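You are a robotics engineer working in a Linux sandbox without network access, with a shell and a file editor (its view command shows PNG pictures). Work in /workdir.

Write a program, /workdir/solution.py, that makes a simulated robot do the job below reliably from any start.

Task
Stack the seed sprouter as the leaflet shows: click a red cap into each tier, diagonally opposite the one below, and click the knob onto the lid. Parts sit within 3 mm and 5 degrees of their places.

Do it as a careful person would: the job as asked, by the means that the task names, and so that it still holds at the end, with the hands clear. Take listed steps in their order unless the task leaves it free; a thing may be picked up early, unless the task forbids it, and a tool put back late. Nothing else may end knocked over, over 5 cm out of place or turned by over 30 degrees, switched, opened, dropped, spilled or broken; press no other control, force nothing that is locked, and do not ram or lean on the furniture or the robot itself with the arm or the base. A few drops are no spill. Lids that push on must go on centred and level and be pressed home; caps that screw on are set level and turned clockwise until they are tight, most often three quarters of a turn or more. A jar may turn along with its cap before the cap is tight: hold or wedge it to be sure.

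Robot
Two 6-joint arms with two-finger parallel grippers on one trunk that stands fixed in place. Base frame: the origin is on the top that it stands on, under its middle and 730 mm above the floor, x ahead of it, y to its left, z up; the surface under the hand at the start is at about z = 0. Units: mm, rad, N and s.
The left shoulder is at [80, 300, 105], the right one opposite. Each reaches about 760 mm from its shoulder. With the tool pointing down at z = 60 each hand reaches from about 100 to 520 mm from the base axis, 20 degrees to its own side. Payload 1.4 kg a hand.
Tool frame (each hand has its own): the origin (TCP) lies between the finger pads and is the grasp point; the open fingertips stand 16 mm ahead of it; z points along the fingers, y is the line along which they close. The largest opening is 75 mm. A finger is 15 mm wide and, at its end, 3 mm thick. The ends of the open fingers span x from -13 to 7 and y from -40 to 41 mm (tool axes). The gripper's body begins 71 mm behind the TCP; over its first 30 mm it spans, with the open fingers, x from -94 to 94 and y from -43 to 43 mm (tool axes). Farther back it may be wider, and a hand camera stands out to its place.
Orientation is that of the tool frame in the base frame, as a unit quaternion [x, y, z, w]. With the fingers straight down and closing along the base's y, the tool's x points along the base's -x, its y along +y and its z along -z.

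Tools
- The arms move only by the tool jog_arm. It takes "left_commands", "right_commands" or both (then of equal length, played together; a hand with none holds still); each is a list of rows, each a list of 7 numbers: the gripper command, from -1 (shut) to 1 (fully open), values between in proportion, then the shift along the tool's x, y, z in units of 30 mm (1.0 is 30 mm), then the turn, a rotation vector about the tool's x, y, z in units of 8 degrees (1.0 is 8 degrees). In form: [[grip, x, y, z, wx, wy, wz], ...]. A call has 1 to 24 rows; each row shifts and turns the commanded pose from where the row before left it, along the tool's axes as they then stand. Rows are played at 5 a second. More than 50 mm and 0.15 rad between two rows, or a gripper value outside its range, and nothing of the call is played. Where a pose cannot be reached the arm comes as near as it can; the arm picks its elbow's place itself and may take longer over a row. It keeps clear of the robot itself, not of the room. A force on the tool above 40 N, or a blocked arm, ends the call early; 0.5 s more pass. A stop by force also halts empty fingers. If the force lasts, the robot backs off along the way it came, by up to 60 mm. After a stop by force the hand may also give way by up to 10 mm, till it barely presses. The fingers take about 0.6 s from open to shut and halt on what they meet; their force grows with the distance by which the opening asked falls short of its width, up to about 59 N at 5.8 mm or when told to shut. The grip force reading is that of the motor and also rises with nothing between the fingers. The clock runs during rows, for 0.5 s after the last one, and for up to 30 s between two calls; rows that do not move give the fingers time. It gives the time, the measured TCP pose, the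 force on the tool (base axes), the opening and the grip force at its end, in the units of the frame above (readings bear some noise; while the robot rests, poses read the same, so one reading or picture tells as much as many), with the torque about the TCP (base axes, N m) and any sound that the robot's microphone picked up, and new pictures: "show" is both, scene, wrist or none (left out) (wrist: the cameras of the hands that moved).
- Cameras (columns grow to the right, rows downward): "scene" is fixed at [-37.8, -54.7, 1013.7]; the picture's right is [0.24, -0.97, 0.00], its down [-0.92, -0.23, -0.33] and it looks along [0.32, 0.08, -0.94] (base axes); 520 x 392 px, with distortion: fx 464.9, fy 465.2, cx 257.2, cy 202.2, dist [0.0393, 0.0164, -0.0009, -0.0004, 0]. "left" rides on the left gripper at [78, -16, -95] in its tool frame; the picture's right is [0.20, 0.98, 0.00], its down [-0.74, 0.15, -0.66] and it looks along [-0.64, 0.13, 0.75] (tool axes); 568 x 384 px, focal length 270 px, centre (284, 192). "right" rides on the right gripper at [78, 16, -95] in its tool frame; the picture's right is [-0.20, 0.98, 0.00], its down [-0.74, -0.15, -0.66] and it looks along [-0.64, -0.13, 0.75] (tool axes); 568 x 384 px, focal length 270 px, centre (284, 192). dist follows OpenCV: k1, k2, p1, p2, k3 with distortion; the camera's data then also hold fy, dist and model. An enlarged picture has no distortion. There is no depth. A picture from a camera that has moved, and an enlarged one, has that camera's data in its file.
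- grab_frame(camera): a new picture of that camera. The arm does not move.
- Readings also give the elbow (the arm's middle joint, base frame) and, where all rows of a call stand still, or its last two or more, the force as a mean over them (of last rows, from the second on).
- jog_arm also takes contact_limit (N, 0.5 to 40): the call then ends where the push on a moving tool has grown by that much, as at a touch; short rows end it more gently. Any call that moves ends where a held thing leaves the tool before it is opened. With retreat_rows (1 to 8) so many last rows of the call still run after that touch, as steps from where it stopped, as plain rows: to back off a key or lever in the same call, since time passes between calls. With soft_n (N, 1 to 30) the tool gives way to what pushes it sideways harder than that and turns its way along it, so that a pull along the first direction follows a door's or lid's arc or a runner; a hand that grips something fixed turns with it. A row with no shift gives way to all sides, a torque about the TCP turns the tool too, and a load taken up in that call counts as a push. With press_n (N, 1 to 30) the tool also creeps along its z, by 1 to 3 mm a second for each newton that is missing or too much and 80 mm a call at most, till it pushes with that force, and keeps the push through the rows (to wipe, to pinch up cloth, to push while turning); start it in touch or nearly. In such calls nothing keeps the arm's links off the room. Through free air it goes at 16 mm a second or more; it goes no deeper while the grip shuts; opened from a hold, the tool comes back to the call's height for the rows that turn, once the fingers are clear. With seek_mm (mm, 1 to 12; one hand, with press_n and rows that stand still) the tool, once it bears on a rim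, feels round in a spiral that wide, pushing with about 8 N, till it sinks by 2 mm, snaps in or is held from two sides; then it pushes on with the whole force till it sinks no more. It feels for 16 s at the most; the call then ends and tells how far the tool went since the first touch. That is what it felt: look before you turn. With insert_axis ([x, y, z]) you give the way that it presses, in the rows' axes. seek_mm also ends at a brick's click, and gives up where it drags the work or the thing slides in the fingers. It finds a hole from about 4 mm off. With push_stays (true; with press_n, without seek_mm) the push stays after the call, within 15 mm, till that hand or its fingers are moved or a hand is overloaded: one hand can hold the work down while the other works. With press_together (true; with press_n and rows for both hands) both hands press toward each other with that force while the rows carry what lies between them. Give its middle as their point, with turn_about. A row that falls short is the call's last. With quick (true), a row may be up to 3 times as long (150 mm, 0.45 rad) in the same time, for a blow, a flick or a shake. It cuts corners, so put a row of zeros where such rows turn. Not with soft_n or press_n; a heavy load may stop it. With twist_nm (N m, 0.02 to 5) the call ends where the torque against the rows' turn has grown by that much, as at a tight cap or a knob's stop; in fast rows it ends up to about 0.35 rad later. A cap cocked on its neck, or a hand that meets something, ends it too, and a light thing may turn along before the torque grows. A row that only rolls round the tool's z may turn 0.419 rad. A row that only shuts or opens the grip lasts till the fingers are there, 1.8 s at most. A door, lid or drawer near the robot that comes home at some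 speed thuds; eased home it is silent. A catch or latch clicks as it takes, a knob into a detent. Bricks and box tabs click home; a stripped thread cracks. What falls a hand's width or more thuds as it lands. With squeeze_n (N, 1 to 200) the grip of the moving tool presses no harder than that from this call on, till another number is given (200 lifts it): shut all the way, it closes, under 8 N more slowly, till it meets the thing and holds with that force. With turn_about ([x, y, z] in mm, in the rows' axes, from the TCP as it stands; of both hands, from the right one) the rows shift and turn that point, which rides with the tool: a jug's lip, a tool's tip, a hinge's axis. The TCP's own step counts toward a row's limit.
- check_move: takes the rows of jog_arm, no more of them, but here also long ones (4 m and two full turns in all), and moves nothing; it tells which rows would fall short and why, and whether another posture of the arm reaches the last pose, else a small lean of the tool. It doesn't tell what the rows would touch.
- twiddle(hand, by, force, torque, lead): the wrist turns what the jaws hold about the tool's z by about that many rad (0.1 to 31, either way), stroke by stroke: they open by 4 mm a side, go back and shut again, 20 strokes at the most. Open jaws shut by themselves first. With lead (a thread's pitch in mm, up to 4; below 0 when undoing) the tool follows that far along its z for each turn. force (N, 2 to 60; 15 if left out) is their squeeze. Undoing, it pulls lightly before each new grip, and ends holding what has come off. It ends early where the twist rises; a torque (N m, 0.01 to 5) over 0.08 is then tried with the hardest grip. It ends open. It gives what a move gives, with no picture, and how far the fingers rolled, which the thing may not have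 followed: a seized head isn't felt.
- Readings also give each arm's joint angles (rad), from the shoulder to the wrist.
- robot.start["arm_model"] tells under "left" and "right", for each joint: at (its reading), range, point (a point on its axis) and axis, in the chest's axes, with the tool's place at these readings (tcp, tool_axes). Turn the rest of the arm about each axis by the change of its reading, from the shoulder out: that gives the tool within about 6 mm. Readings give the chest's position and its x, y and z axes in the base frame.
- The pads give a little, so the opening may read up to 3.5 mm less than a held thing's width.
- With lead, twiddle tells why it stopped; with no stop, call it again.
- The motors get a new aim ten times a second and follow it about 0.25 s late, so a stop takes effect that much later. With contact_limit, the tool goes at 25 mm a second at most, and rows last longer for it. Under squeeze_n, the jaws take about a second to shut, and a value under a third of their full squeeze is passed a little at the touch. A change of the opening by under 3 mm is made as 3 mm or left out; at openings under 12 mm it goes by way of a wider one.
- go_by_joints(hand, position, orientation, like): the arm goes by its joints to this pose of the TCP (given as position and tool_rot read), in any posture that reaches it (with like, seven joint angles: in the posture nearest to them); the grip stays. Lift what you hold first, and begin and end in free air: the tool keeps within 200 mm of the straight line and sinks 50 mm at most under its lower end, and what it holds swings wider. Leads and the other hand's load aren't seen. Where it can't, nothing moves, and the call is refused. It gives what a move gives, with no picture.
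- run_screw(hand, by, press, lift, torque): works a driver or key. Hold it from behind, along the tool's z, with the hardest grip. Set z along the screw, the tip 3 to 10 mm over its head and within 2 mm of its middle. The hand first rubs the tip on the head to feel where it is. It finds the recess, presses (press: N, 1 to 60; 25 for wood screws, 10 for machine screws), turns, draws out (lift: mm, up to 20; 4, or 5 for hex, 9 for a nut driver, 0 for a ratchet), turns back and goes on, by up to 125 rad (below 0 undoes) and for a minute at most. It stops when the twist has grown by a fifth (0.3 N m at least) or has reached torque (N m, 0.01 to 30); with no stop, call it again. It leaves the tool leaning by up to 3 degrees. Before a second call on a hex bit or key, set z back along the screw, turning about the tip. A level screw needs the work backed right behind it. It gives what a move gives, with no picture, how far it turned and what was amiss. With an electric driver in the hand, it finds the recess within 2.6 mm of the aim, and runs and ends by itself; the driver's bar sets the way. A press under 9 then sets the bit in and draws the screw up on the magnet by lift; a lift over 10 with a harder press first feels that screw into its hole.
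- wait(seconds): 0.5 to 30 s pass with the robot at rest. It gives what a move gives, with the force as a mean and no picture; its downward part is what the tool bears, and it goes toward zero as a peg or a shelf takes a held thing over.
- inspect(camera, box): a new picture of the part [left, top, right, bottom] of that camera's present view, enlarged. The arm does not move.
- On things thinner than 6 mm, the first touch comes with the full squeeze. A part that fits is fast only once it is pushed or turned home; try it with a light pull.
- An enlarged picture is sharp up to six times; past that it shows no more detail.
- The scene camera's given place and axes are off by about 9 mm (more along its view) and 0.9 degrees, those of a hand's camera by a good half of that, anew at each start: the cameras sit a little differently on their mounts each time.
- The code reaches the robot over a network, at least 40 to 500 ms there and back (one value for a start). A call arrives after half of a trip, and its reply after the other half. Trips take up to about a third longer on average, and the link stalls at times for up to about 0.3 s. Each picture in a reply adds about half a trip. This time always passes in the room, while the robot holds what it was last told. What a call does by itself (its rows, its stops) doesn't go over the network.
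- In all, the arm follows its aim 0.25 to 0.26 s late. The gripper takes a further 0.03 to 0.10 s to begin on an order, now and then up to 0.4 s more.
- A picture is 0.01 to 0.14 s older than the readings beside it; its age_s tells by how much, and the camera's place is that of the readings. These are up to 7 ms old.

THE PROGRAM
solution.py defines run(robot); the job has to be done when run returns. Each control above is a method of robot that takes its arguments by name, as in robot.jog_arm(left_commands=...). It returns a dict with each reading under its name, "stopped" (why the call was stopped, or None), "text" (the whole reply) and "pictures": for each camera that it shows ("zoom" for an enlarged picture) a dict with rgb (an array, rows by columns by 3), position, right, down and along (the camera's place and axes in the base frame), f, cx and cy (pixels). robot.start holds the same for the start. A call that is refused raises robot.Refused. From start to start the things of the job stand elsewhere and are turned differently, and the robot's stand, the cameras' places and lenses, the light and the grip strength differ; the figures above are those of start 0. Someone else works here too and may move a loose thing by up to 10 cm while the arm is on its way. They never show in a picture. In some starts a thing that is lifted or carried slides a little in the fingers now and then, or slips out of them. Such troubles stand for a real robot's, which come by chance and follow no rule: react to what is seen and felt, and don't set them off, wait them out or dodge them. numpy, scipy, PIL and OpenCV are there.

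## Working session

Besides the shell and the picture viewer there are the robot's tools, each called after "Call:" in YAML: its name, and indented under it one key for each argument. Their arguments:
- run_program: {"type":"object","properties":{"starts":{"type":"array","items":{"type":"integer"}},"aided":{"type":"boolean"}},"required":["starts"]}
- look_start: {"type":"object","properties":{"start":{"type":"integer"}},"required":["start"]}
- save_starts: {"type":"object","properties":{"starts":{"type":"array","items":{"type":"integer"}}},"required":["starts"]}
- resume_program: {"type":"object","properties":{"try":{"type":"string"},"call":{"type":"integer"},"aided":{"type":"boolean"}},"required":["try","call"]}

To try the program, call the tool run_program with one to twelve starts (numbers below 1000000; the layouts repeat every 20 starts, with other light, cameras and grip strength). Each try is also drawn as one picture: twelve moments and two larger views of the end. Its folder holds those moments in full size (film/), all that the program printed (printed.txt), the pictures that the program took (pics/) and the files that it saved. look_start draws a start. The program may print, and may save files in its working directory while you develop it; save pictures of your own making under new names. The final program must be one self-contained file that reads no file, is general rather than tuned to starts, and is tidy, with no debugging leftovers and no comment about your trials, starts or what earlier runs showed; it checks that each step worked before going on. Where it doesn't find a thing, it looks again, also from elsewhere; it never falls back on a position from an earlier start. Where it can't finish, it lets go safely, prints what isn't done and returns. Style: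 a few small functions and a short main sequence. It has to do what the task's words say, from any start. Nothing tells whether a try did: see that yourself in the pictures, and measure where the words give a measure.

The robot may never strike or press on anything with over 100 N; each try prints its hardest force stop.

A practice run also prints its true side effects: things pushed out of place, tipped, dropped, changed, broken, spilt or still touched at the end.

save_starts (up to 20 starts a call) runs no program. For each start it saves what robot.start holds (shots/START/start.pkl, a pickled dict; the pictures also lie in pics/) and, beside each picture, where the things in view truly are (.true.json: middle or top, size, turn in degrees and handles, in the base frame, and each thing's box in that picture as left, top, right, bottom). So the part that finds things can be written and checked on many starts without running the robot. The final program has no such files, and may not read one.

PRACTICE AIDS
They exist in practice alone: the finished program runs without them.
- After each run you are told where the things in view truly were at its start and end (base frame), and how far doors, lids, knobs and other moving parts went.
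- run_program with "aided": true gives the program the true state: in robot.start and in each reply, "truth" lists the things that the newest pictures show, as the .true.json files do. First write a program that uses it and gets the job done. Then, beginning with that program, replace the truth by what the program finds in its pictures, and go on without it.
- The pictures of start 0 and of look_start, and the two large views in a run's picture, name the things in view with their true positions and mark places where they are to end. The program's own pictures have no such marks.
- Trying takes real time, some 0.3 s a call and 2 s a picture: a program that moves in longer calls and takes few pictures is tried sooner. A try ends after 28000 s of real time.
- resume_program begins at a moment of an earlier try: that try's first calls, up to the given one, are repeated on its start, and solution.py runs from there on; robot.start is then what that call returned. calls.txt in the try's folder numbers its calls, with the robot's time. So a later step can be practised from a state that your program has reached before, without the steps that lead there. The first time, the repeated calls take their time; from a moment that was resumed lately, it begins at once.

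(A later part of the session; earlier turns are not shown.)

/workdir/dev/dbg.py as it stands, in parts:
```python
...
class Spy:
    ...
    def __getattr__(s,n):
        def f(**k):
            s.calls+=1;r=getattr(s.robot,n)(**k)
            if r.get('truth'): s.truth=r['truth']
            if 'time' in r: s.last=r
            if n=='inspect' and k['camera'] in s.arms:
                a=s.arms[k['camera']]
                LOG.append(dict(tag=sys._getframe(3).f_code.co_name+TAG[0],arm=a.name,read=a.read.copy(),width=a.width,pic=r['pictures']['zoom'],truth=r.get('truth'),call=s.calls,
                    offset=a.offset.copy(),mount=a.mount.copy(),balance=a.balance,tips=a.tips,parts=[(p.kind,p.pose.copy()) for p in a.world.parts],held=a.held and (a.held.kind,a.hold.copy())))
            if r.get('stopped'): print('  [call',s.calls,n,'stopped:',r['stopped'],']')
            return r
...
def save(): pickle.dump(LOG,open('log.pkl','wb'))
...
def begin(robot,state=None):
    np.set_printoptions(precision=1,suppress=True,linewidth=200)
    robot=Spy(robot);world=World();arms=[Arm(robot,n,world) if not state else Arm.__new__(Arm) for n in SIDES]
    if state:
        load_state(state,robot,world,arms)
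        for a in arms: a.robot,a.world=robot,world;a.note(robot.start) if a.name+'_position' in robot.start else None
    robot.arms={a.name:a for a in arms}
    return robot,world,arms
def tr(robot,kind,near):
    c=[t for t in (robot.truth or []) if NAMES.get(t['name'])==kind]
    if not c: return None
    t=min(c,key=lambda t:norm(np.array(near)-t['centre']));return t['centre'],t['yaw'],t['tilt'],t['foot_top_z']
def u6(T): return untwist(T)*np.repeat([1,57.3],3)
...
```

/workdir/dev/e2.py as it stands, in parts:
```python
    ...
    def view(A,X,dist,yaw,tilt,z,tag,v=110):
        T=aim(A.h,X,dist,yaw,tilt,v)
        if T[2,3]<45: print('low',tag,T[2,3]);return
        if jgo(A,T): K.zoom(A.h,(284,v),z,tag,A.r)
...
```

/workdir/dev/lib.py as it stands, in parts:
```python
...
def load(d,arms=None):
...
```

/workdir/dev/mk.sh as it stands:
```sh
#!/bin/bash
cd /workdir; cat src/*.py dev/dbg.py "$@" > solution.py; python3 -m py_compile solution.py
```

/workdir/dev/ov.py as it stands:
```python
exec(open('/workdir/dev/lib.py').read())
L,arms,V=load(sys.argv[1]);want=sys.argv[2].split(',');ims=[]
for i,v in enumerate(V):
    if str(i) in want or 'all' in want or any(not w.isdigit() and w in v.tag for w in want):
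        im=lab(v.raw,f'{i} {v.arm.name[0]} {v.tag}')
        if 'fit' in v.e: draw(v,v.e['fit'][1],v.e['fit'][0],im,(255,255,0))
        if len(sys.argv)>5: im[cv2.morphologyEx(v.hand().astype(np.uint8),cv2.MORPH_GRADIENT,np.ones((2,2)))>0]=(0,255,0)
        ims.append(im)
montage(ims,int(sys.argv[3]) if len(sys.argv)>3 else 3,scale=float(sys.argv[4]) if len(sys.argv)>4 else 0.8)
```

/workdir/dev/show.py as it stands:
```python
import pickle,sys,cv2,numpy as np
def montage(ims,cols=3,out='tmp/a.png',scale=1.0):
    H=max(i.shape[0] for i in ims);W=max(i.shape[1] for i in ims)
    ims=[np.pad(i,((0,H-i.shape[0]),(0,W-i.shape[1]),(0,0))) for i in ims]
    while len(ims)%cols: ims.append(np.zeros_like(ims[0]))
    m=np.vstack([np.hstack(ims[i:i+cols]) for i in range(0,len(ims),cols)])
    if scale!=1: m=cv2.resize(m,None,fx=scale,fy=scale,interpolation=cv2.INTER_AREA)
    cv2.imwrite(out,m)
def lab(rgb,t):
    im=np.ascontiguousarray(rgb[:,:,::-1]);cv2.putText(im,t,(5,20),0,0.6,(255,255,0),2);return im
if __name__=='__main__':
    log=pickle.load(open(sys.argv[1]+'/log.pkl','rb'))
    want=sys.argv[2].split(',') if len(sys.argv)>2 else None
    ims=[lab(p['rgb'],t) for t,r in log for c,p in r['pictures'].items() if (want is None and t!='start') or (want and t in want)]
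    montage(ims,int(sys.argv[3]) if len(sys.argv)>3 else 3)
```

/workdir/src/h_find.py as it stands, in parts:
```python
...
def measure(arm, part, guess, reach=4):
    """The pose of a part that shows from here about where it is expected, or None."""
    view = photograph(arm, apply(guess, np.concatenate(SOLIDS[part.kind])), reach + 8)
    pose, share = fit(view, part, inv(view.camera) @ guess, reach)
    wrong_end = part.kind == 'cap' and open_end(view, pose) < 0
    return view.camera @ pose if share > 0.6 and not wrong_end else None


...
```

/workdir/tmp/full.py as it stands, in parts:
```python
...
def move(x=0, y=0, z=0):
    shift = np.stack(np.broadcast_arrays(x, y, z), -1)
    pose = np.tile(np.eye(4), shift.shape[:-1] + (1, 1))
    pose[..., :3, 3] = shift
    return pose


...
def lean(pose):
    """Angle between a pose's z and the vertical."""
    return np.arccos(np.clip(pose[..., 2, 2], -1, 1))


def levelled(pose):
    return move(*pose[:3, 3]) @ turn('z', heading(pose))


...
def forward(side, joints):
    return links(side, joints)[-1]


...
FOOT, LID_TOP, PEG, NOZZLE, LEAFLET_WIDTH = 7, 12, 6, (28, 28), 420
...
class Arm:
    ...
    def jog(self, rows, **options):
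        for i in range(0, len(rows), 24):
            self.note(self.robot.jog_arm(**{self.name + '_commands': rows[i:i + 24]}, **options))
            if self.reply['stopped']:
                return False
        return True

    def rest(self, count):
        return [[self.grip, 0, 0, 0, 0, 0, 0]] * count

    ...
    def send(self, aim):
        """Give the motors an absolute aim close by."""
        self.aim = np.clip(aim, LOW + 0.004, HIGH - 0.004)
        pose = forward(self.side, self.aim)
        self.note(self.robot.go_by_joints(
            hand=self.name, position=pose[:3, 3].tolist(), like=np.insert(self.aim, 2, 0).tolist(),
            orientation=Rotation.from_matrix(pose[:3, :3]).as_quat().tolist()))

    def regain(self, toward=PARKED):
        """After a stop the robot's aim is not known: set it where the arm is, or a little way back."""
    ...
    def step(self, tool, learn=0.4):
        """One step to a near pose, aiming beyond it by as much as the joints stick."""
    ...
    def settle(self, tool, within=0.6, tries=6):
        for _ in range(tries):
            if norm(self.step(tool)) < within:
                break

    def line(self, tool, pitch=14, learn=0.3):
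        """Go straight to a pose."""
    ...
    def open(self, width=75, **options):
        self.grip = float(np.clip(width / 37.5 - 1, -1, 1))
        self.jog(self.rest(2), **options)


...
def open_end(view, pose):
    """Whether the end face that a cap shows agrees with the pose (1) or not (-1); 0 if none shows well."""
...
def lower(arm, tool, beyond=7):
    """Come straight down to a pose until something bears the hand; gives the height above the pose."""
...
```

View /workdir/start0/pics/000_scene.png

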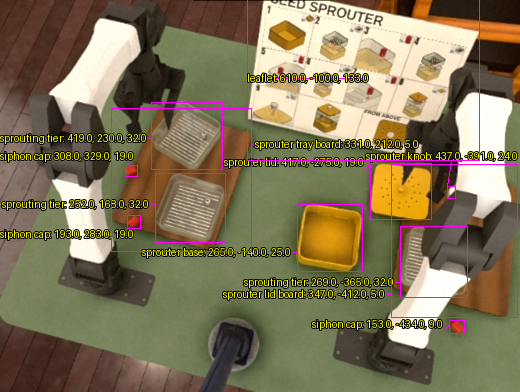

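```bash
cd /workdir && ls runs/019_start42 runs/019_start42/film | head -40; cat runs/019_start42/printed.txt | tail -30; tail -5 runs/019_start42/calls.txt | cut -c1-300; python3 dev/ov.py runs/019_start42 13,14,15 3 0.9 h
```

```text
runs/019_start42:
calls.txt
film
film.png
log.pkl
pics
printed.txt
s2.pkl
solution.py

runs/019_start42/film:
00_420s.png
01_443s.png
02_443s.png
03_467s.png
04_467s.png
05_493s.png
06_493s.png
07_520s.png
08_520s.png
09_548s.png
10_548s.png
11_564s.png
rest 0.5967428153278291
  [190 #0] run tier share 0.98 [-0.4 -0.5  0.2  0.6 -0.1 -0.1] w 14.7
True [ 182.9 -382.9   10.8] [ 91.  111.1] ([179.0, -381.0, 9.0], 111.0, 90, [0.0, 18.0])
PLAN cap right 0.56 lean 90 rough w 50.4 from [ 182.9 -382.9   10.8] to [ 245. -475.    9.] tilts 0 0
  [199 #3] pick cap share 0.93 [ 0.7 -1.5 -0.6  0.1 -1.1 -0.2] w 50.7
  [213 #4] run cap share 0.92 [ 2.4 -3.  -2.6  0.  -0.5  0.1] w 21.4
rest -0.1207944368803453
True [ 244.7 -462.5   10.4] [ 89.1 118.5] ([240.0, -459.0, 9.0], 29.0, 90, [-4.0, 22.0])
PLAN cap right 0.46 lean 5  w 42 from [ 244.7 -462.5   10.4] to [ 245.  -475.     0.8] tilts 45 -39
  [241 #7] pick cap share 0.76 [ 1.4 -1.4  0.6  0.  -1.  -0. ] w 41.5
  [250 #8] run cap share 0.73 [ 1.8 -2.6 -1.6 -0.6 -1.1  0. ] w 16.6
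rest -0.5722277916770224
True [ 249.  -475.5   10.7] [  0.8 -12.3] ([245.0, -471.0, 11.0], -134.0, 0, [0.0, 22.0])
PLAN cap right 0.75 last  w 42 from [ 249.  -475.5   10.7] to [239.9  14.6  47. ] tilts 1 0
  [273 #11] pick cap share 0.99 [-0.1  1.3  1.3 -0.2  0.8 -0.2] w 41.7
  [285 #12] run cap share 1.11 None w 16.6
  [290 #13] run cap share 1.09 None w 16.6
  [291 #14] run tier share 0.47 None w 16.6
None
state s2.pkl at call 292
288 562.3 s go_by_joints
289 563.1 s go_by_joints
290 563.3 s inspect
291 563.5 s inspect
292 563.8 s inspect
```

View /workdir/tmp/a.png

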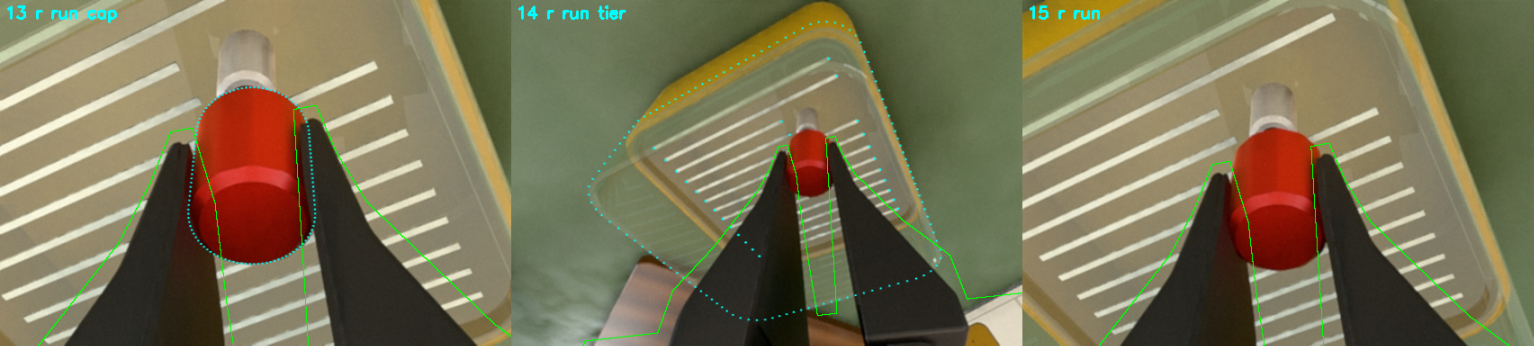

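```bash
cd /workdir && python3 - <<'E'
import re
p='src/h_find.py';s=open(p).read()
s=s.replace("""    wrong_end = part.kind == 'cap' and open_end(view, pose) < 0
    return view.camera @ pose if share > 0.6 and not wrong_end else None""","""    wrong_end = part.kind == 'cap' and part is not arm.held and open_end(view, pose) < 0
    return view.camera @ pose if share > (0.35 if part.kind == 'tier' else 0.6) and not wrong_end else None""")
open(p,'w').write(s)
E
cat > dev/e12.py <<'E'
def run(robot):
    robot,world,arms=begin(robot,'/workdir/runs/019_start42/s2.pkl')
    try:
        a=arms[1];cap=a.held;tier=[p for p in world.parts if p.fixed][0]
        a.hold=inv(a.tool)@measure(a,cap,a.tool@a.hold);print('hold',u6(a.hold))
        tier.pose=measure(a,tier,tier.pose);print(u6(tier.pose),tr(robot,'tier',tier.middle))
        seat=levelled(tier.pose)@move(*NOZZLE,3)
        now=a.tool@a.hold
        tool=a.tool.copy();tool[:3,3]+=seat[:3,3]-now[:3,3]
        def st(t):
            c=inv(seat)@a.tool@a.hold
            print(t,'cap rel seat',c[:3,3],'lean %.1f'%np.degrees(lean(c)),'F',a.force,'w',a.width,[l for l in a.reply['text'].split('\n') if 'sound' in l.lower() or 'click' in l.lower()],tr(robot,'cap',seat[:3,3]))
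        a.settle(move(z=22)@tool,0.4);st('22')
        for z in np.arange(19,-3,-3):
            a.step(move(z=z)@tool,0);st(z)
            if z in (16,7): measure(a,cap,a.tool@a.hold);measure(a,tier,tier.pose)
        print(a.reply['text'],a.reply.keys())
        for f in (10,18,26,30):
            a.jog(a.rest(8),press_n=f);st('press %d'%f);print(a.reply['text'][:300])
            measure(a,cap,a.tool@a.hold);measure(a,tier,tier.pose)
        a.regain();st('regain')
        a.open(30);st('open');a.line(move(z=40)@tool);print(measure(a,cap,seat@move(z=3)));print(u6(inv(seat)@measure(a,tier,tier.pose)))
    finally: save()
E
dev/mk.sh dev/e12.py
```

```text
(no output)
```

Call:
resume_program:
  try: "019_start42"
  call: 292
  aided: true

```text
start 42: the program ran to its end; ended at 592 s after 37 calls; force stops 0; side effects: none; picture: runs/020_start42/film.png
truly, at the start (base frame, mm): sprouter base middle [245.0, -25.0, 25.0], turned 151.0 degrees; sprouting tier middle [268.0, 252.0, 32.0], turned -90.0 degrees; sprouting tier middle [422.0, 252.0, 32.0], turned -90.0 degrees; sprouting tier middle [270.0, -266.0, 32.0], turned -90.0 degrees; sprouter lid middle [485.0, -312.0, 22.0], turned -103.0 degrees; siphon cap middle [172.0, 329.0, 9.0], turned 55.0 degrees; siphon cap middle [428.0, 379.0, 19.0], turned -54.0 degrees; siphon cap middle [179.0, -381.0, 9.0], turned 111.0 degrees; sprouter knob middle [327.0, -433.0, 24.0], turned 63.0 degrees; sprouter tray board middle [345.0, 300.0, 5.0], turned -90.0 degrees; sprouter lid board middle [347.0, -314.0, 5.0], turned -90.0 degrees; leaflet middle [610.0, 0.0, 133.0], turned -90.0 degrees
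truly, at the end (base frame, mm): sprouter base middle [245.0, -24.0, 25.0], turned 151.0 degrees; sprouting tier middle [268.0, 252.0, 32.0], turned -90.0 degrees; sprouting tier middle [403.0, 293.0, 32.0], turned -90.0 degrees; sprouting tier middle [244.0, -23.0, 65.0], turned 61.0 degrees; sprouter lid middle [485.0, -312.0, 22.0], turned -103.0 degrees; siphon cap middle [172.0, 329.0, 9.0], turned 55.0 degrees; siphon cap middle [426.0, 378.0, 19.0], turned -142.0 degrees; siphon cap middle [233.0, 15.0, 58.0], turned -30.0 degrees; sprouter knob middle [327.0, -433.0, 24.0], turned 63.0 degrees; sprouter tray board middle [345.0, 300.0, 5.0], turned -90.0 degrees; sprouter lid board middle [347.0, -314.0, 5.0], turned -90.0 degrees; leaflet middle [610.0, 0.0, 133.0], turned -90.0 degrees
5, 0.138, 0.224]
left_ft_force: [-0.8, 0.0, -0.5]
left_mean force: [0.03, 0.0, 0.0]
left_moment: [0.01, 0.01, -0.04]
left_width: 0.0
left_gripper_force: 38.8
left_joint angles: [-0.995, -0.314, 0.0, 1.62, 1.304, 1.58, -0.08
  [312 #6] run cap share 1.15 [ 0.1 -0.1 -0.2  0.2 -0.1 -0. ] w 16.6
  [313 #7] run tier share 0.36 [-0.5  0.9 -0.4  0.  -0.1  0.2] w 16.6
press 18 cap rel seat [0.6 0.5 0.2] lean 1.9 F [ 1.2 -2.3 16. ] w 16.6 [] ([234.0, 15.0, 58.0], -30.0, 0, [47.0, 69.0])
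time: 580.5
left_position: [188.3, 506.9, 249.1]
left_tool_rot: [-0.427, 0.865, 0.138, 0.224]
left_ft_force: [0.0, -0.4, 0.0]
left_mean force: [0.05, -0.03, 0.12]
left_moment: [-0.02, 0.01, -0.01]
left_width: 0.0
left_gripper_force: 38.6
left_joint angles: [-0.995, -0.314, 0.0, 1.62, 1.304, 1.58, -0
  [315 #8] run cap share 1.25 [ 0.4 -0.9 -0.9  0.9 -0.  -0. ] w 16.6
  [316 #9] run tier share 0.31 None w 16.6
press 26 cap rel seat [ 1.2  1.  -0.8] lean 3.2 F [ 1.5 -5.2 22.4] w 16.8 [] ([234.0, 15.0, 58.0], -30.0, 1, [47.0, 69.0])
time: 583.2
left_position: [188.3, 506.9, 249.1]
left_tool_rot: [-0.427, 0.865, 0.138, 0.224]
left_ft_force: [0.2, 0.1, -0.1]
left_mean force: [0.19, 0.05, 0.13]
left_moment: [0.0, 0.0, -0.01]
left_width: 0.0
left_gripper_force: 38.5
left_joint angles: [-0.995, -0.314, 0.0, 1.62, 1.304, 1.58, -0.08]
  [318 #10] run cap share 1.29 [ 0.7 -1.4 -1.3  1.   0.   0. ] w 16.8
  [319 #11] run tier share 0.31 None w 16.8
press 30 cap rel seat [ 0.   1.7 -7. ] lean 3.6 F [ 1.9 -6.3 27.8] w 16.9 [] ([233.0, 15.0, 58.0], -30.0, 1, [47.0, 69.0])
time: 585.9
left_position: [188.3, 506.9, 249.1]
left_tool_rot: [-0.427, 0.865, 0.138, 0.224]
left_ft_force: [0.0, -0.2, 0.0]
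left_mean force: [-0.1, 0.1, -0.13]
left_moment: [0.03, -0.01, 0.01]
left_width: 0.0
left_gripper_force: 38.7
left_joint angles: [-0.995, -0.314, 0.0, 1.62, 1.304, 1.58, -0.0
  [321 #12] run cap share 1.23 [ 1.  -2.  -0.8  1.1 -0.2  0. ] w 16.9
  [322 #13] run tier share 0.00 None w 16.9
regain cap rel seat [ 1.6  1.4 -0.1] lean 4.5 F [ 0.7 -0.7  2.4] w 16.9 [] ([233.0, 15.0, 58.0], -30.0, 1, [47.0, 69.0])
open cap rel seat [ 2.1  1.3 -0.1] lean 4.6 F [-0.1  1.2  0.4] w 29.8 [] ([233.0, 15.0, 58.0], -30.0, 0, [47.0, 69.0])
  [328 #14] run cap share 0.82 [-0.9 -0.1 -1.8 -0.1 -0.1  0. ] w 29.8
[[  0.5  -0.9  -0.  237.5]
 [  0.9   0.5  -0.   14.5]
 [  0.   -0.    1.   48. ]
 [  0.    0.    0.    1. ]]
  [329 #15] run tier share 0.60 [-1.2  0.7  0.1  0.1 -0.1  0.2] w 29.8
[-28.  -26.6  -2.9   0.8  -0.3   0.2]
```

```bash
cd /workdir && cut -c1-220 runs/020_start42/printed.txt | grep -v '^left_' | head -70; python3 dev/ov.py runs/020_start42 0,2,4,6,10,12,14,15 4 0.7
```

```text
  [293 #0] run cap share 1.09 [ 0.  -1.4 -1.  -0.1  0.2 -0. ] w 16.6
hold [ -0.9  -0.3  25.2 179.8  -0.    0.5]
  [294 #1] run tier share 0.47 [-1.5  0.1 -0.3  0.1  0.3  0.1] w 16.6
[249.  -23.5  43.7   0.7   0.3  60.7] ([245.0, -23.0, 65.0], 61.0, 0, [43.0, 87.0])
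22 cap rel seat [-0.1 -0.1 22. ] lean 0.3 F [1.1 0.4 0.2] w 16.6 [] ([234.0, 15.0, 78.0], -30.0, 1, [67.0, 90.0])
19 cap rel seat [ 0.4  0.2 18.9] lean 0.4 F [0.7 0.6 0.4] w 16.6 [] ([234.0, 15.0, 76.0], -30.0, 1, [64.0, 87.0])
16 cap rel seat [-0.1 -0.2 16.1] lean 0.4 F [0.3 0.4 0.3] w 16.6 [] ([233.0, 15.0, 73.0], -30.0, 1, [62.0, 84.0])
  [301 #2] run cap share 1.17 [ 0.  -0.  -0.   0.2 -0.  -0. ] w 16.6
  [302 #3] run tier share 0.40 [ 0.2  0.3 -0.1  0.  -0.2 -0. ] w 16.6
13 cap rel seat [-0.3 -0.6 13.8] lean 0.3 F [0.1 0.3 1.1] w 16.6 [] ([234.0, 15.0, 70.0], -29.0, 0, [59.0, 81.0])
10 cap rel seat [-0.2  0.1 10.3] lean 0.4 F [-0.6 -0.7  0.3] w 16.6 [] ([234.0, 15.0, 67.0], -29.0, 0, [56.0, 78.0])
7 cap rel seat [-0.5 -0.3  7.6] lean 0.4 F [0.5 0.6 1. ] w 16.6 [] ([234.0, 15.0, 64.0], -30.0, 1, [53.0, 75.0])
  [306 #4] run cap share 1.22 [ 0.  -0.1 -0.1  0.2 -0.1 -0. ] w 16.6
  [307 #5] run tier share 0.36 [-0.2  0.2 -0.1 -0.1 -0.   0. ] w 16.6
4 cap rel seat [-0.5  0.1  5.2] lean 0.5 F [ 0.8  0.6 -0.4] w 16.6 [] ([233.0, 15.0, 62.0], -30.0, 1, [51.0, 73.0])
1 cap rel seat [0.  0.2 2.8] lean 0.4 F [0.6 0.4 4.3] w 16.6 [] ([234.0, 15.0, 59.0], -30.0, 1, [48.0, 70.0])
-2 cap rel seat [-0.1  0.1  2.5] lean 0.4 F [ 0.4 -1.5  6.7] w 16.6 [] ([234.0, 15.0, 59.0], -29.0, 1, [48.0, 70.0])
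time: 575.5
right_position: [233.8, 12.8, 72.5]
right_tool_rot: [0.383, 0.924, -0.008, -0.009]
right_ft_force: [0.4, -1.5, 6.7]
right_moment: [-0.08, -0.06, 0.0]
right_width: 16.6
right_gripper_force: 36.7
right_joint angles: [0.935, 0.328, 0.0, 1.655, 1.182, 1.559, 1.723]
right_elbow: [122.1, -215.9, 355.1]
chest position: [-0.1, 0.0, 105.1]
chest axes: [[1.0, 0.0, 0.0], [0.0, 1.0, 0.0], [0.0, 0.0, 1.0]] dict_keys(['stopped', 'text', 'time', 'left_position', 'left_tool_rot', 'left_ft_force', 'left_moment', 'left_width', 'left_gripper_force', 'left_joint angl
press 10 cap rel seat [0.1 0.5 2.2] lean 0.6 F [ 1.  -0.2  9.8] w 16.6 [] ([234.0, 15.0, 59.0], -29.0, 1, [48.0, 70.0])
time: 577.8
  [312 #6] run cap share 1.15 [ 0.1 -0.1 -0.2  0.2 -0.1 -0. ] w 16.6
  [313 #7] run tier share 0.36 [-0.5  0.9 -0.4  0.  -0.1  0.2] w 16.6
press 18 cap rel seat [0.6 0.5 0.2] lean 1.9 F [ 1.2 -2.3 16. ] w 16.6 [] ([234.0, 15.0, 58.0], -30.0, 0, [47.0, 69.0])
time: 580.5
  [315 #8] run cap share 1.25 [ 0.4 -0.9 -0.9  0.9 -0.  -0. ] w 16.6
  [316 #9] run tier share 0.31 None w 16.6
press 26 cap rel seat [ 1.2  1.  -0.8] lean 3.2 F [ 1.5 -5.2 22.4] w 16.8 [] ([234.0, 15.0, 58.0], -30.0, 1, [47.0, 69.0])
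time: 583.2
  [318 #10] run cap share 1.29 [ 0.7 -1.4 -1.3  1.   0.   0. ] w 16.8
  [319 #11] run tier share 0.31 None w 16.8
press 30 cap rel seat [ 0.   1.7 -7. ] lean 3.6 F [ 1.9 -6.3 27.8] w 16.9 [] ([233.0, 15.0, 58.0], -30.0, 1, [47.0, 69.0])
time: 585.9
  [321 #12] run cap share 1.23 [ 1.  -2.  -0.8  1.1 -0.2  0. ] w 16.9
  [322 #13] run tier share 0.00 None w 16.9
regain cap rel seat [ 1.6  1.4 -0.1] lean 4.5 F [ 0.7 -0.7  2.4] w 16.9 [] ([233.0, 15.0, 58.0], -30.0, 1, [47.0, 69.0])
open cap rel seat [ 2.1  1.3 -0.1] lean 4.6 F [-0.1  1.2  0.4] w 29.8 [] ([233.0, 15.0, 58.0], -30.0, 0, [47.0, 69.0])
  [328 #14] run cap share 0.82 [-0.9 -0.1 -1.8 -0.1 -0.1  0. ] w 29.8
[[  0.5  -0.9  -0.  237.5]
 [  0.9   0.5  -0.   14.5]
 [  0.   -0.    1.   48. ]
 [  0.    0.    0.    1. ]]
  [329 #15] run tier share 0.60 [-1.2  0.7  0.1  0.1 -0.1  0.2] w 29.8
[-28.  -26.6  -2.9   0.8  -0.3   0.2]
```

View /workdir/tmp/a.png

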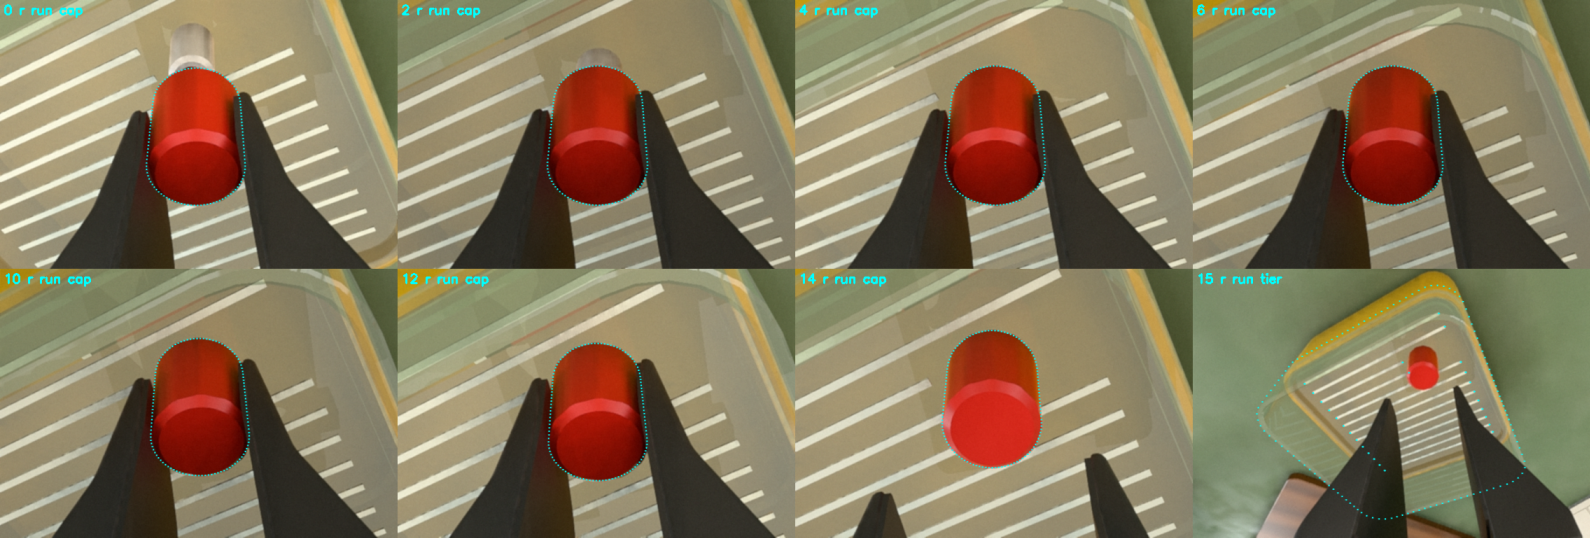

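```bash
cd /workdir && python3 - <<'E'
p='dev/dbg.py';s=open(p).read()
s=s.replace("""            if r.get('stopped'): print""","""            extra=[l for l in r.get('text','').split('\\n') if l and not l.startswith(('time','left_','right_','chest'))]
            if extra and n!='inspect': print('  [call',s.calls,n,'says:',' | '.join(extra)[:300],[k for k in r if not k.startswith(('time','left_','right_','chest','truth','text','stopped','pictures'))],']')
            if r.get('stopped'): print""")
open(p,'w').write(s)
E
cat > dev/e12.py <<'E'
def run(robot):
    robot,world,arms=begin(robot,'/workdir/runs/019_start42/s2.pkl')
    try:
        a=arms[1];cap=a.held;tier=[p for p in world.parts if p.fixed][0]
        a.hold=inv(a.tool)@measure(a,cap,a.tool@a.hold);print('hold',u6(a.hold))
        tier.pose=measure(a,tier,tier.pose);print(u6(tier.pose),tr(robot,'tier',tier.middle))
        seat=levelled(tier.pose)@move(*NOZZLE,3)
        now=a.tool@a.hold
        tool=a.tool.copy();tool[:3,3]+=seat[:3,3]-now[:3,3]
        def st(t):
            c=inv(seat)@a.tool@a.hold
            print(t,'cap rel seat',c[:3,3],'lean %.1f'%np.degrees(lean(c)),'F',a.force,'w',a.width,tr(robot,'cap',seat[:3,3]))
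        a.settle(move(z=22)@tool,0.4);st('22')
        for z in (18,14,8,2,-2,-6,-10,-14,-18,-22,-26,-30):
            a.step(move(z=z)@tool,0);st(z)
        for z in (-10,0,5,10,15,20):
            a.step(move(z=z)@tool,0);st(z);print(tr(robot,'tier',tier.middle))
        print([t for t in robot.truth if 'cap' in t['name']])
        a.step(tool,0)
        a.open(30);st('open');a.line(move(z=40)@tool);print(measure(a,cap,seat@move(z=3)));print(u6(inv(seat)@measure(a,tier,tier.pose)))
    finally: save()
E
dev/mk.sh dev/e12.py
```

```text
(no output)
```

Call:
resume_program:
  try: "019_start42"
  call: 292
  aided: true

```text
start 42: the program ran to its end; ended at 590 s after 33 calls; force stops 0; side effects: none; picture: runs/021_start42/film.png
truly, at the start (base frame, mm): sprouter base middle [245.0, -25.0, 25.0], turned 151.0 degrees; sprouting tier middle [268.0, 252.0, 32.0], turned -90.0 degrees; sprouting tier middle [422.0, 252.0, 32.0], turned -90.0 degrees; sprouting tier middle [270.0, -266.0, 32.0], turned -90.0 degrees; sprouter lid middle [485.0, -312.0, 22.0], turned -103.0 degrees; siphon cap middle [172.0, 329.0, 9.0], turned 55.0 degrees; siphon cap middle [428.0, 379.0, 19.0], turned -54.0 degrees; siphon cap middle [179.0, -381.0, 9.0], turned 111.0 degrees; sprouter knob middle [327.0, -433.0, 24.0], turned 63.0 degrees; sprouter tray board middle [345.0, 300.0, 5.0], turned -90.0 degrees; sprouter lid board middle [347.0, -314.0, 5.0], turned -90.0 degrees; leaflet middle [610.0, 0.0, 133.0], turned -90.0 degrees
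truly, at the end (base frame, mm): sprouter base middle [244.0, -24.0, 25.0], turned 151.0 degrees; sprouting tier middle [268.0, 252.0, 32.0], turned -90.0 degrees; sprouting tier middle [403.0, 293.0, 32.0], turned -90.0 degrees; sprouting tier middle [245.0, -24.0, 65.0], turned 61.0 degrees; sprouter lid middle [485.0, -312.0, 22.0], turned -103.0 degrees; siphon cap middle [172.0, 329.0, 9.0], turned 55.0 degrees; siphon cap middle [426.0, 378.0, 19.0], turned -142.0 degrees; siphon cap middle [234.0, 15.0, 58.0], turned -30.0 degrees; sprouter knob middle [327.0, -433.0, 24.0], turned 63.0 degrees; sprouter tray board middle [345.0, 300.0, 5.0], turned -90.0 degrees; sprouter lid board middle [347.0, -314.0, 5.0], turned -90.0 degrees; leaflet middle [610.0, 0.0, 133.0], turned -90.0 degrees
 lean 1.2 F [ 1.3 -2.2 11.1] w 16.6 ([233.0, 15.0, 59.0], -30.0, 1, [48.0, 70.0])
-18 cap rel seat [0.3 0.7 1.7] lean 1.4 F [ 0.5 -1.7 12.5] w 16.6 ([233.0, 15.0, 59.0], -30.0, 1, [48.0, 70.0])
  [call 310 go_by_joints says: heard: snap ['heard'] ]
-22 cap rel seat [0.3 0.6 0.4] lean 1.4 F [ 0.8 -0.9 14.1] w 16.6 ([234.0, 15.0, 58.0], -30.0, 0, [47.0, 69.0])
-26 cap rel seat [0.5 0.8 0.2] lean 1.8 F [ 1.3 -1.3 16.2] w 16.6 ([234.0, 15.0, 58.0], -30.0, 1, [47.0, 69.0])
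-30 cap rel seat [0.6 0.6 0.1] lean 2.2 F [ 1.3 -2.7 18.3] w 16.6 ([234.0, 15.0, 58.0], -30.0, 1, [47.0, 69.0])
-10 cap rel seat [0.3 0.8 1. ] lean 1.1 F [-0.9 -3.7  3.8] w 16.6 ([234.0, 15.0, 58.0], -30.0, 0, [47.0, 69.0])
([244.0, -23.0, 65.0], 61.0, 0, [43.0, 87.0])
0 cap rel seat [-1.2  1.2  1.9] lean 0.5 F [-0.7 -1.3 -0.4] w 16.6 ([233.0, 14.0, 59.0], -30.0, 1, [47.0, 70.0])
([244.0, -24.0, 66.0], 61.0, 1, [43.0, 89.0])
5 cap rel seat [-0.7  0.   4.5] lean 0.3 F [-0.5 -1.  -1. ] w 16.6 ([233.0, 15.0, 61.0], -30.0, 1, [50.0, 72.0])
([244.0, -23.0, 69.0], 61.0, 1, [45.0, 92.0])
10 cap rel seat [-1.4  1.   9. ] lean 0.2 F [-1.  -1.2 -1.5] w 16.6 ([233.0, 14.0, 65.0], -30.0, 1, [54.0, 76.0])
([244.0, -24.0, 73.0], 61.0, 1, [49.0, 96.0])
15 cap rel seat [-0.3  0.2 13.6] lean 0.2 F [-0.1 -0.5 -1.5] w 16.6 ([234.0, 15.0, 70.0], -30.0, 1, [59.0, 81.0])
([245.0, -23.0, 78.0], 61.0, 1, [54.0, 101.0])
20 cap rel seat [-1.5  0.6 17.1] lean 0.3 F [ 0.2 -0.8 -1.6] w 16.6 ([233.0, 14.0, 73.0], -30.0, 2, [62.0, 85.0])
([244.0, -24.0, 81.0], 61.0, 1, [57.0, 105.0])
[{'name': 'siphon cap', 'centre': [172.0, 329.0, 9.0], 'size': [18.0, 18.0, 22.0], 'yaw': 55.0, 'tilt': 90, 'foot_top_z': [0.0, 18.0]}, {'name': 'siphon cap', 'centre': [426.0, 378.0, 19.0], 'size': [18.0, 18.0, 22.0], 'yaw': -142.0, 'tilt': 90, 'foot_top_z': [8.0, 30.0]}, {'name': 'siphon cap', 'centre': [233.0, 14.0, 73.0], 'size': [18.0, 18.0, 22.0], 'yaw': -30.0, 'tilt': 2, 'foot_top_z': [62.0, 85.0]}]
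  [call 320 jog_arm says: right joints allow a turn about the tool's z of: [0.175, -4.014] ["right joints allow a turn about the tool's z of"] ]
open cap rel seat [ 0.  -0.3  1.6] lean 0.3 F [-0.1 -1.1  0.9] w 29.7 ([234.0, 15.0, 58.0], -30.0, 0, [47.0, 69.0])
  [324 #2] run cap share 0.82 [-0.8 -0.7 -1.5 -0.  -0.2  0. ] w 29.7
[[  0.5  -0.9  -0.  237.7]
 [  0.9   0.5  -0.   14.1]
 [  0.   -0.    1.   48.1]
 [  0.    0.    0.    1. ]]
  [325 #3] run tier share 0.59 [-1.5 -0.5 -1.9  0.1  0.1  0.2] w 29.7
[-29.2 -26.9  -4.9   0.9  -0.1   0.2]
```

```bash
cd /workdir && cut -c1-420 runs/021_start42/printed.txt | head -70
```

```text
  [293 #0] run cap share 1.11 [ 0.  -1.4 -0.9  0.   0.2 -0. ] w 16.6
hold [ -0.9  -0.3  25.1 179.9   0.    0.5]
  [294 #1] run tier share 0.47 [-1.3  0.2 -0.4  0.1  0.3  0.1] w 16.6
[249.2 -23.4  43.6   0.9   0.2  60.6] ([245.0, -23.0, 65.0], 61.0, 0, [43.0, 87.0])
22 cap rel seat [-0.1 -0.1 21.6] lean 0.3 F [ 0.4  0.4 -0.4] w 16.6 ([234.0, 15.0, 78.0], -30.0, 1, [66.0, 89.0])
18 cap rel seat [-0.3  0.4 18.5] lean 0.2 F [0.7 0.  0.9] w 16.6 ([234.0, 15.0, 75.0], -30.0, 1, [64.0, 86.0])
14 cap rel seat [-0.7  0.1 15.5] lean 0.2 F [-1.  -0.3  0.8] w 16.6 ([233.0, 15.0, 72.0], -30.0, 1, [61.0, 83.0])
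8 cap rel seat [-0.2  0.3  9.5] lean 0.5 F [0.2 1.1 0.8] w 16.6 ([233.0, 15.0, 66.0], -30.0, 0, [55.0, 77.0])
2 cap rel seat [-0.1 -0.3  4.5] lean 0.5 F [ 0.5 -0.4  0.4] w 16.6 ([233.0, 15.0, 61.0], -30.0, 0, [50.0, 72.0])
-2 cap rel seat [-0.2  0.8  2.5] lean 0.5 F [0.9 0.4 5.3] w 16.6 ([233.0, 15.0, 59.0], -30.0, 0, [48.0, 70.0])
-6 cap rel seat [ 0.1 -0.5  2.2] lean 0.6 F [ 0.4 -0.6  7.6] w 16.6 ([233.0, 15.0, 59.0], -30.0, 1, [48.0, 70.0])
-10 cap rel seat [0.1 0.8 2.2] lean 1.1 F [ 1.5 -2.4  8. ] w 16.6 ([233.0, 15.0, 59.0], -30.0, 1, [48.0, 70.0])
-14 cap rel seat [0.3 0.3 1.9] lean 1.2 F [ 1.3 -2.2 11.1] w 16.6 ([233.0, 15.0, 59.0], -30.0, 1, [48.0, 70.0])
-18 cap rel seat [0.3 0.7 1.7] lean 1.4 F [ 0.5 -1.7 12.5] w 16.6 ([233.0, 15.0, 59.0], -30.0, 1, [48.0, 70.0])
  [call 310 go_by_joints says: heard: snap ['heard'] ]
-22 cap rel seat [0.3 0.6 0.4] lean 1.4 F [ 0.8 -0.9 14.1] w 16.6 ([234.0, 15.0, 58.0], -30.0, 0, [47.0, 69.0])
-26 cap rel seat [0.5 0.8 0.2] lean 1.8 F [ 1.3 -1.3 16.2] w 16.6 ([234.0, 15.0, 58.0], -30.0, 1, [47.0, 69.0])
-30 cap rel seat [0.6 0.6 0.1] lean 2.2 F [ 1.3 -2.7 18.3] w 16.6 ([234.0, 15.0, 58.0], -30.0, 1, [47.0, 69.0])
-10 cap rel seat [0.3 0.8 1. ] lean 1.1 F [-0.9 -3.7  3.8] w 16.6 ([234.0, 15.0, 58.0], -30.0, 0, [47.0, 69.0])
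([244.0, -23.0, 65.0], 61.0, 0, [43.0, 87.0])
0 cap rel seat [-1.2  1.2  1.9] lean 0.5 F [-0.7 -1.3 -0.4] w 16.6 ([233.0, 14.0, 59.0], -30.0, 1, [47.0, 70.0])
([244.0, -24.0, 66.0], 61.0, 1, [43.0, 89.0])
5 cap rel seat [-0.7  0.   4.5] lean 0.3 F [-0.5 -1.  -1. ] w 16.6 ([233.0, 15.0, 61.0], -30.0, 1, [50.0, 72.0])
([244.0, -23.0, 69.0], 61.0, 1, [45.0, 92.0])
10 cap rel seat [-1.4  1.   9. ] lean 0.2 F [-1.  -1.2 -1.5] w 16.6 ([233.0, 14.0, 65.0], -30.0, 1, [54.0, 76.0])
([244.0, -24.0, 73.0], 61.0, 1, [49.0, 96.0])
15 cap rel seat [-0.3  0.2 13.6] lean 0.2 F [-0.1 -0.5 -1.5] w 16.6 ([234.0, 15.0, 70.0], -30.0, 1, [59.0, 81.0])
([245.0, -23.0, 78.0], 61.0, 1, [54.0, 101.0])
20 cap rel seat [-1.5  0.6 17.1] lean 0.3 F [ 0.2 -0.8 -1.6] w 16.6 ([233.0, 14.0, 73.0], -30.0, 2, [62.0, 85.0])
([244.0, -24.0, 81.0], 61.0, 1, [57.0, 105.0])
[{'name': 'siphon cap', 'centre': [172.0, 329.0, 9.0], 'size': [18.0, 18.0, 22.0], 'yaw': 55.0, 'tilt': 90, 'foot_top_z': [0.0, 18.0]}, {'name': 'siphon cap', 'centre': [426.0, 378.0, 19.0], 'size': [18.0, 18.0, 22.0], 'yaw': -142.0, 'tilt': 90, 'foot_top_z': [8.0, 30.0]}, {'name': 'siphon cap', 'centre': [233.0, 14.0, 73.0], 'size': [18.0, 18.0, 22.0], 'yaw': -30.0, 'tilt': 2, 'foot_top_z': [62.0, 85.0]}]
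  [call 320 jog_arm says: right joints allow a turn about the tool's z of: [0.175, -4.014] ["right joints allow a turn about the tool's z of"] ]
open cap rel seat [ 0.  -0.3  1.6] lean 0.3 F [-0.1 -1.1  0.9] w 29.7 ([234.0, 15.0, 58.0], -30.0, 0, [47.0, 69.0])
  [324 #2] run cap share 0.82 [-0.8 -0.7 -1.5 -0.  -0.2  0. ] w 29.7
[[  0.5  -0.9  -0.  237.7]
 [  0.9   0.5  -0.   14.1]
 [  0.   -0.    1.   48.1]
 [  0.    0.    0.    1. ]]
  [325 #3] run tier share 0.59 [-1.5 -0.5 -1.9  0.1  0.1  0.2] w 29.7
[-29.2 -26.9  -4.9   0.9  -0.1   0.2]
```

```bash
cd /workdir && cat > dev/e12.py <<'E'
def run(robot):
    robot,world,arms=begin(robot,'/workdir/runs/019_start42/s2.pkl')
    D=[]
    try:
        a=arms[1];cap=a.held;tier=[p for p in world.parts if p.fixed][0]
        a.hold=inv(a.tool)@measure(a,cap,a.tool@a.hold)
        tier.pose=measure(a,tier,tier.pose)
        seat=levelled(tier.pose)@move(*NOZZLE,3)
        now=a.tool@a.hold
        tool=a.tool.copy();tool[:3,3]+=seat[:3,3]-now[:3,3]
        a.settle(move(z=22)@tool,0.4)
        for z in (18,14,8,2,-2,-10,-18,-26,-34):
            a.step(move(z=z)@tool,0)
        base=a.aim.copy();rng=np.random.default_rng(1)
        for i in range(24):
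            a.send(base+rng.normal(0,1,6)*[.012,.02,.02,.03,.04,.05])
            D.append((a.aim.copy(),a.read.copy(),a.force.copy(),np.array(a.reply['right_moment']),a.reply['time']))
        a.step(tool,0)
    finally: pickle.dump(D,open('D.pkl','wb'))
E
dev/mk.sh dev/e12.py
```

```text
(no output)
```

Call:
resume_program:
  try: "019_start42"
  call: 292

```text
start 42: the program ran to its end; ended at 599 s after 42 calls; force stops 0; side effects: sp cap is still touched; picture: runs/022_start42/film.png
truly, at the start (base frame, mm): sprouter base middle [245.0, -25.0, 25.0], turned 151.0 degrees; sprouting tier middle [268.0, 252.0, 32.0], turned -90.0 degrees; sprouting tier middle [422.0, 252.0, 32.0], turned -90.0 degrees; sprouting tier middle [270.0, -266.0, 32.0], turned -90.0 degrees; sprouter lid middle [485.0, -312.0, 22.0], turned -103.0 degrees; siphon cap middle [172.0, 329.0, 9.0], turned 55.0 degrees; siphon cap middle [428.0, 379.0, 19.0], turned -54.0 degrees; siphon cap middle [179.0, -381.0, 9.0], turned 111.0 degrees; sprouter knob middle [327.0, -433.0, 24.0], turned 63.0 degrees; sprouter tray board middle [345.0, 300.0, 5.0], turned -90.0 degrees; sprouter lid board middle [347.0, -314.0, 5.0], turned -90.0 degrees; leaflet middle [610.0, 0.0, 133.0], turned -90.0 degrees
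truly, at the end (base frame, mm): sprouter base middle [243.0, -21.0, 25.0], turned 152.0 degrees; sprouting tier middle [268.0, 252.0, 32.0], turned -90.0 degrees; sprouting tier middle [403.0, 293.0, 32.0], turned -90.0 degrees; sprouting tier middle [243.0, -22.0, 68.0], turned 62.0 degrees; sprouter lid middle [485.0, -312.0, 22.0], turned -103.0 degrees; siphon cap middle [172.0, 329.0, 9.0], turned 55.0 degrees; siphon cap middle [426.0, 378.0, 19.0], turned -142.0 degrees; siphon cap middle [232.0, 16.0, 60.0], turned -30.0 degrees; sprouter knob middle [327.0, -433.0, 24.0], turned 63.0 degrees; sprouter tray board middle [345.0, 300.0, 5.0], turned -90.0 degrees; sprouter lid board middle [347.0, -314.0, 5.0], turned -90.0 degrees; leaflet middle [610.0, 0.0, 133.0], turned -90.0 degrees
  [293 #0] run cap share 1.11 [ 0.  -1.4 -0.9  0.   0.2 -0. ] w 16.6
  [294 #1] run tier share 0.47 [-1.3  0.2 -0.4  0.1  0.3  0.1] w 16.6
  [call 308 go_by_joints says: heard: snap ['heard'] ]
```

```bash
cd /workdir && cat > tmp/k.py <<'E'
exec(open('/workdir/dev/lib.py').read())
D=pickle.load(open('runs/022_start42/D.pkl','rb'))
T=[];X=[]
for aim,q,F,M,t in D:
    P=forward(-1,q);J=[]
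    for e in np.eye(6):
        Q=forward(-1,q+1e-5*e);J.append(np.r_[(Q[:3,3]-P[:3,3])/1e3,Rotation.from_matrix(Q[:3,:3]@P[:3,:3].T).as_rotvec()]/1e-5)
    T.append(-np.array(J)@np.r_[F,M]);X.append(aim-q)
T=np.array(T);X=np.array(X);np.set_printoptions(precision=3)
for j in range(6):
    p=np.polyfit(X[:,j],T[:,j],1);print(j,p,'res',np.std(T[:,j]-np.polyval(p,X[:,j])).round(3),'range',X[:,j].min().round(3),X[:,j].max().round(3),T[:,j].min().round(2),T[:,j].max().round(2))
print(np.array([d[2] for d in D])[:8],np.diff([d[4] for d in D]))
E
python3 tmp/k.py
```

```text
0 [57.525  0.224] res 0.306 range -0.005 0.024 -0.24 1.91
1 [67.195  0.689] res 0.636 range 0.038 0.095 1.86 7.33
2 [61.297  0.695] res 0.366 range 0.009 0.067 1.12 5.19
3 [13.192  0.158] res 0.284 range -0.117 -0.016 -1.41 -0.04
4 [6.279 0.149] res 0.134 range -0.006 0.081 -0.09 0.74
5 [6.752 0.026] res 0.059 range -0.018 0.023 -0.12 0.22
[[-1.  -5.9 23.3]
 [ 0.8 -4.  21.6]
 [-0.5 -3.6 16.1]
 [-1.6 -4.2 19.2]
 [-0.8 -0.1 14.1]
 [ 1.9 -3.4 15. ]
 [ 1.8 -1.7 14.5]
 [ 1.3 -3.7 16. ]] [0.8 0.9 0.8 0.9 0.9 0.8 0.9 0.8 0.9 0.8 0.9 0.8 0.9 0.9 0.8 0.9 0.9 0.9 0.8 0.9 0.9 0.9 0.8]
```

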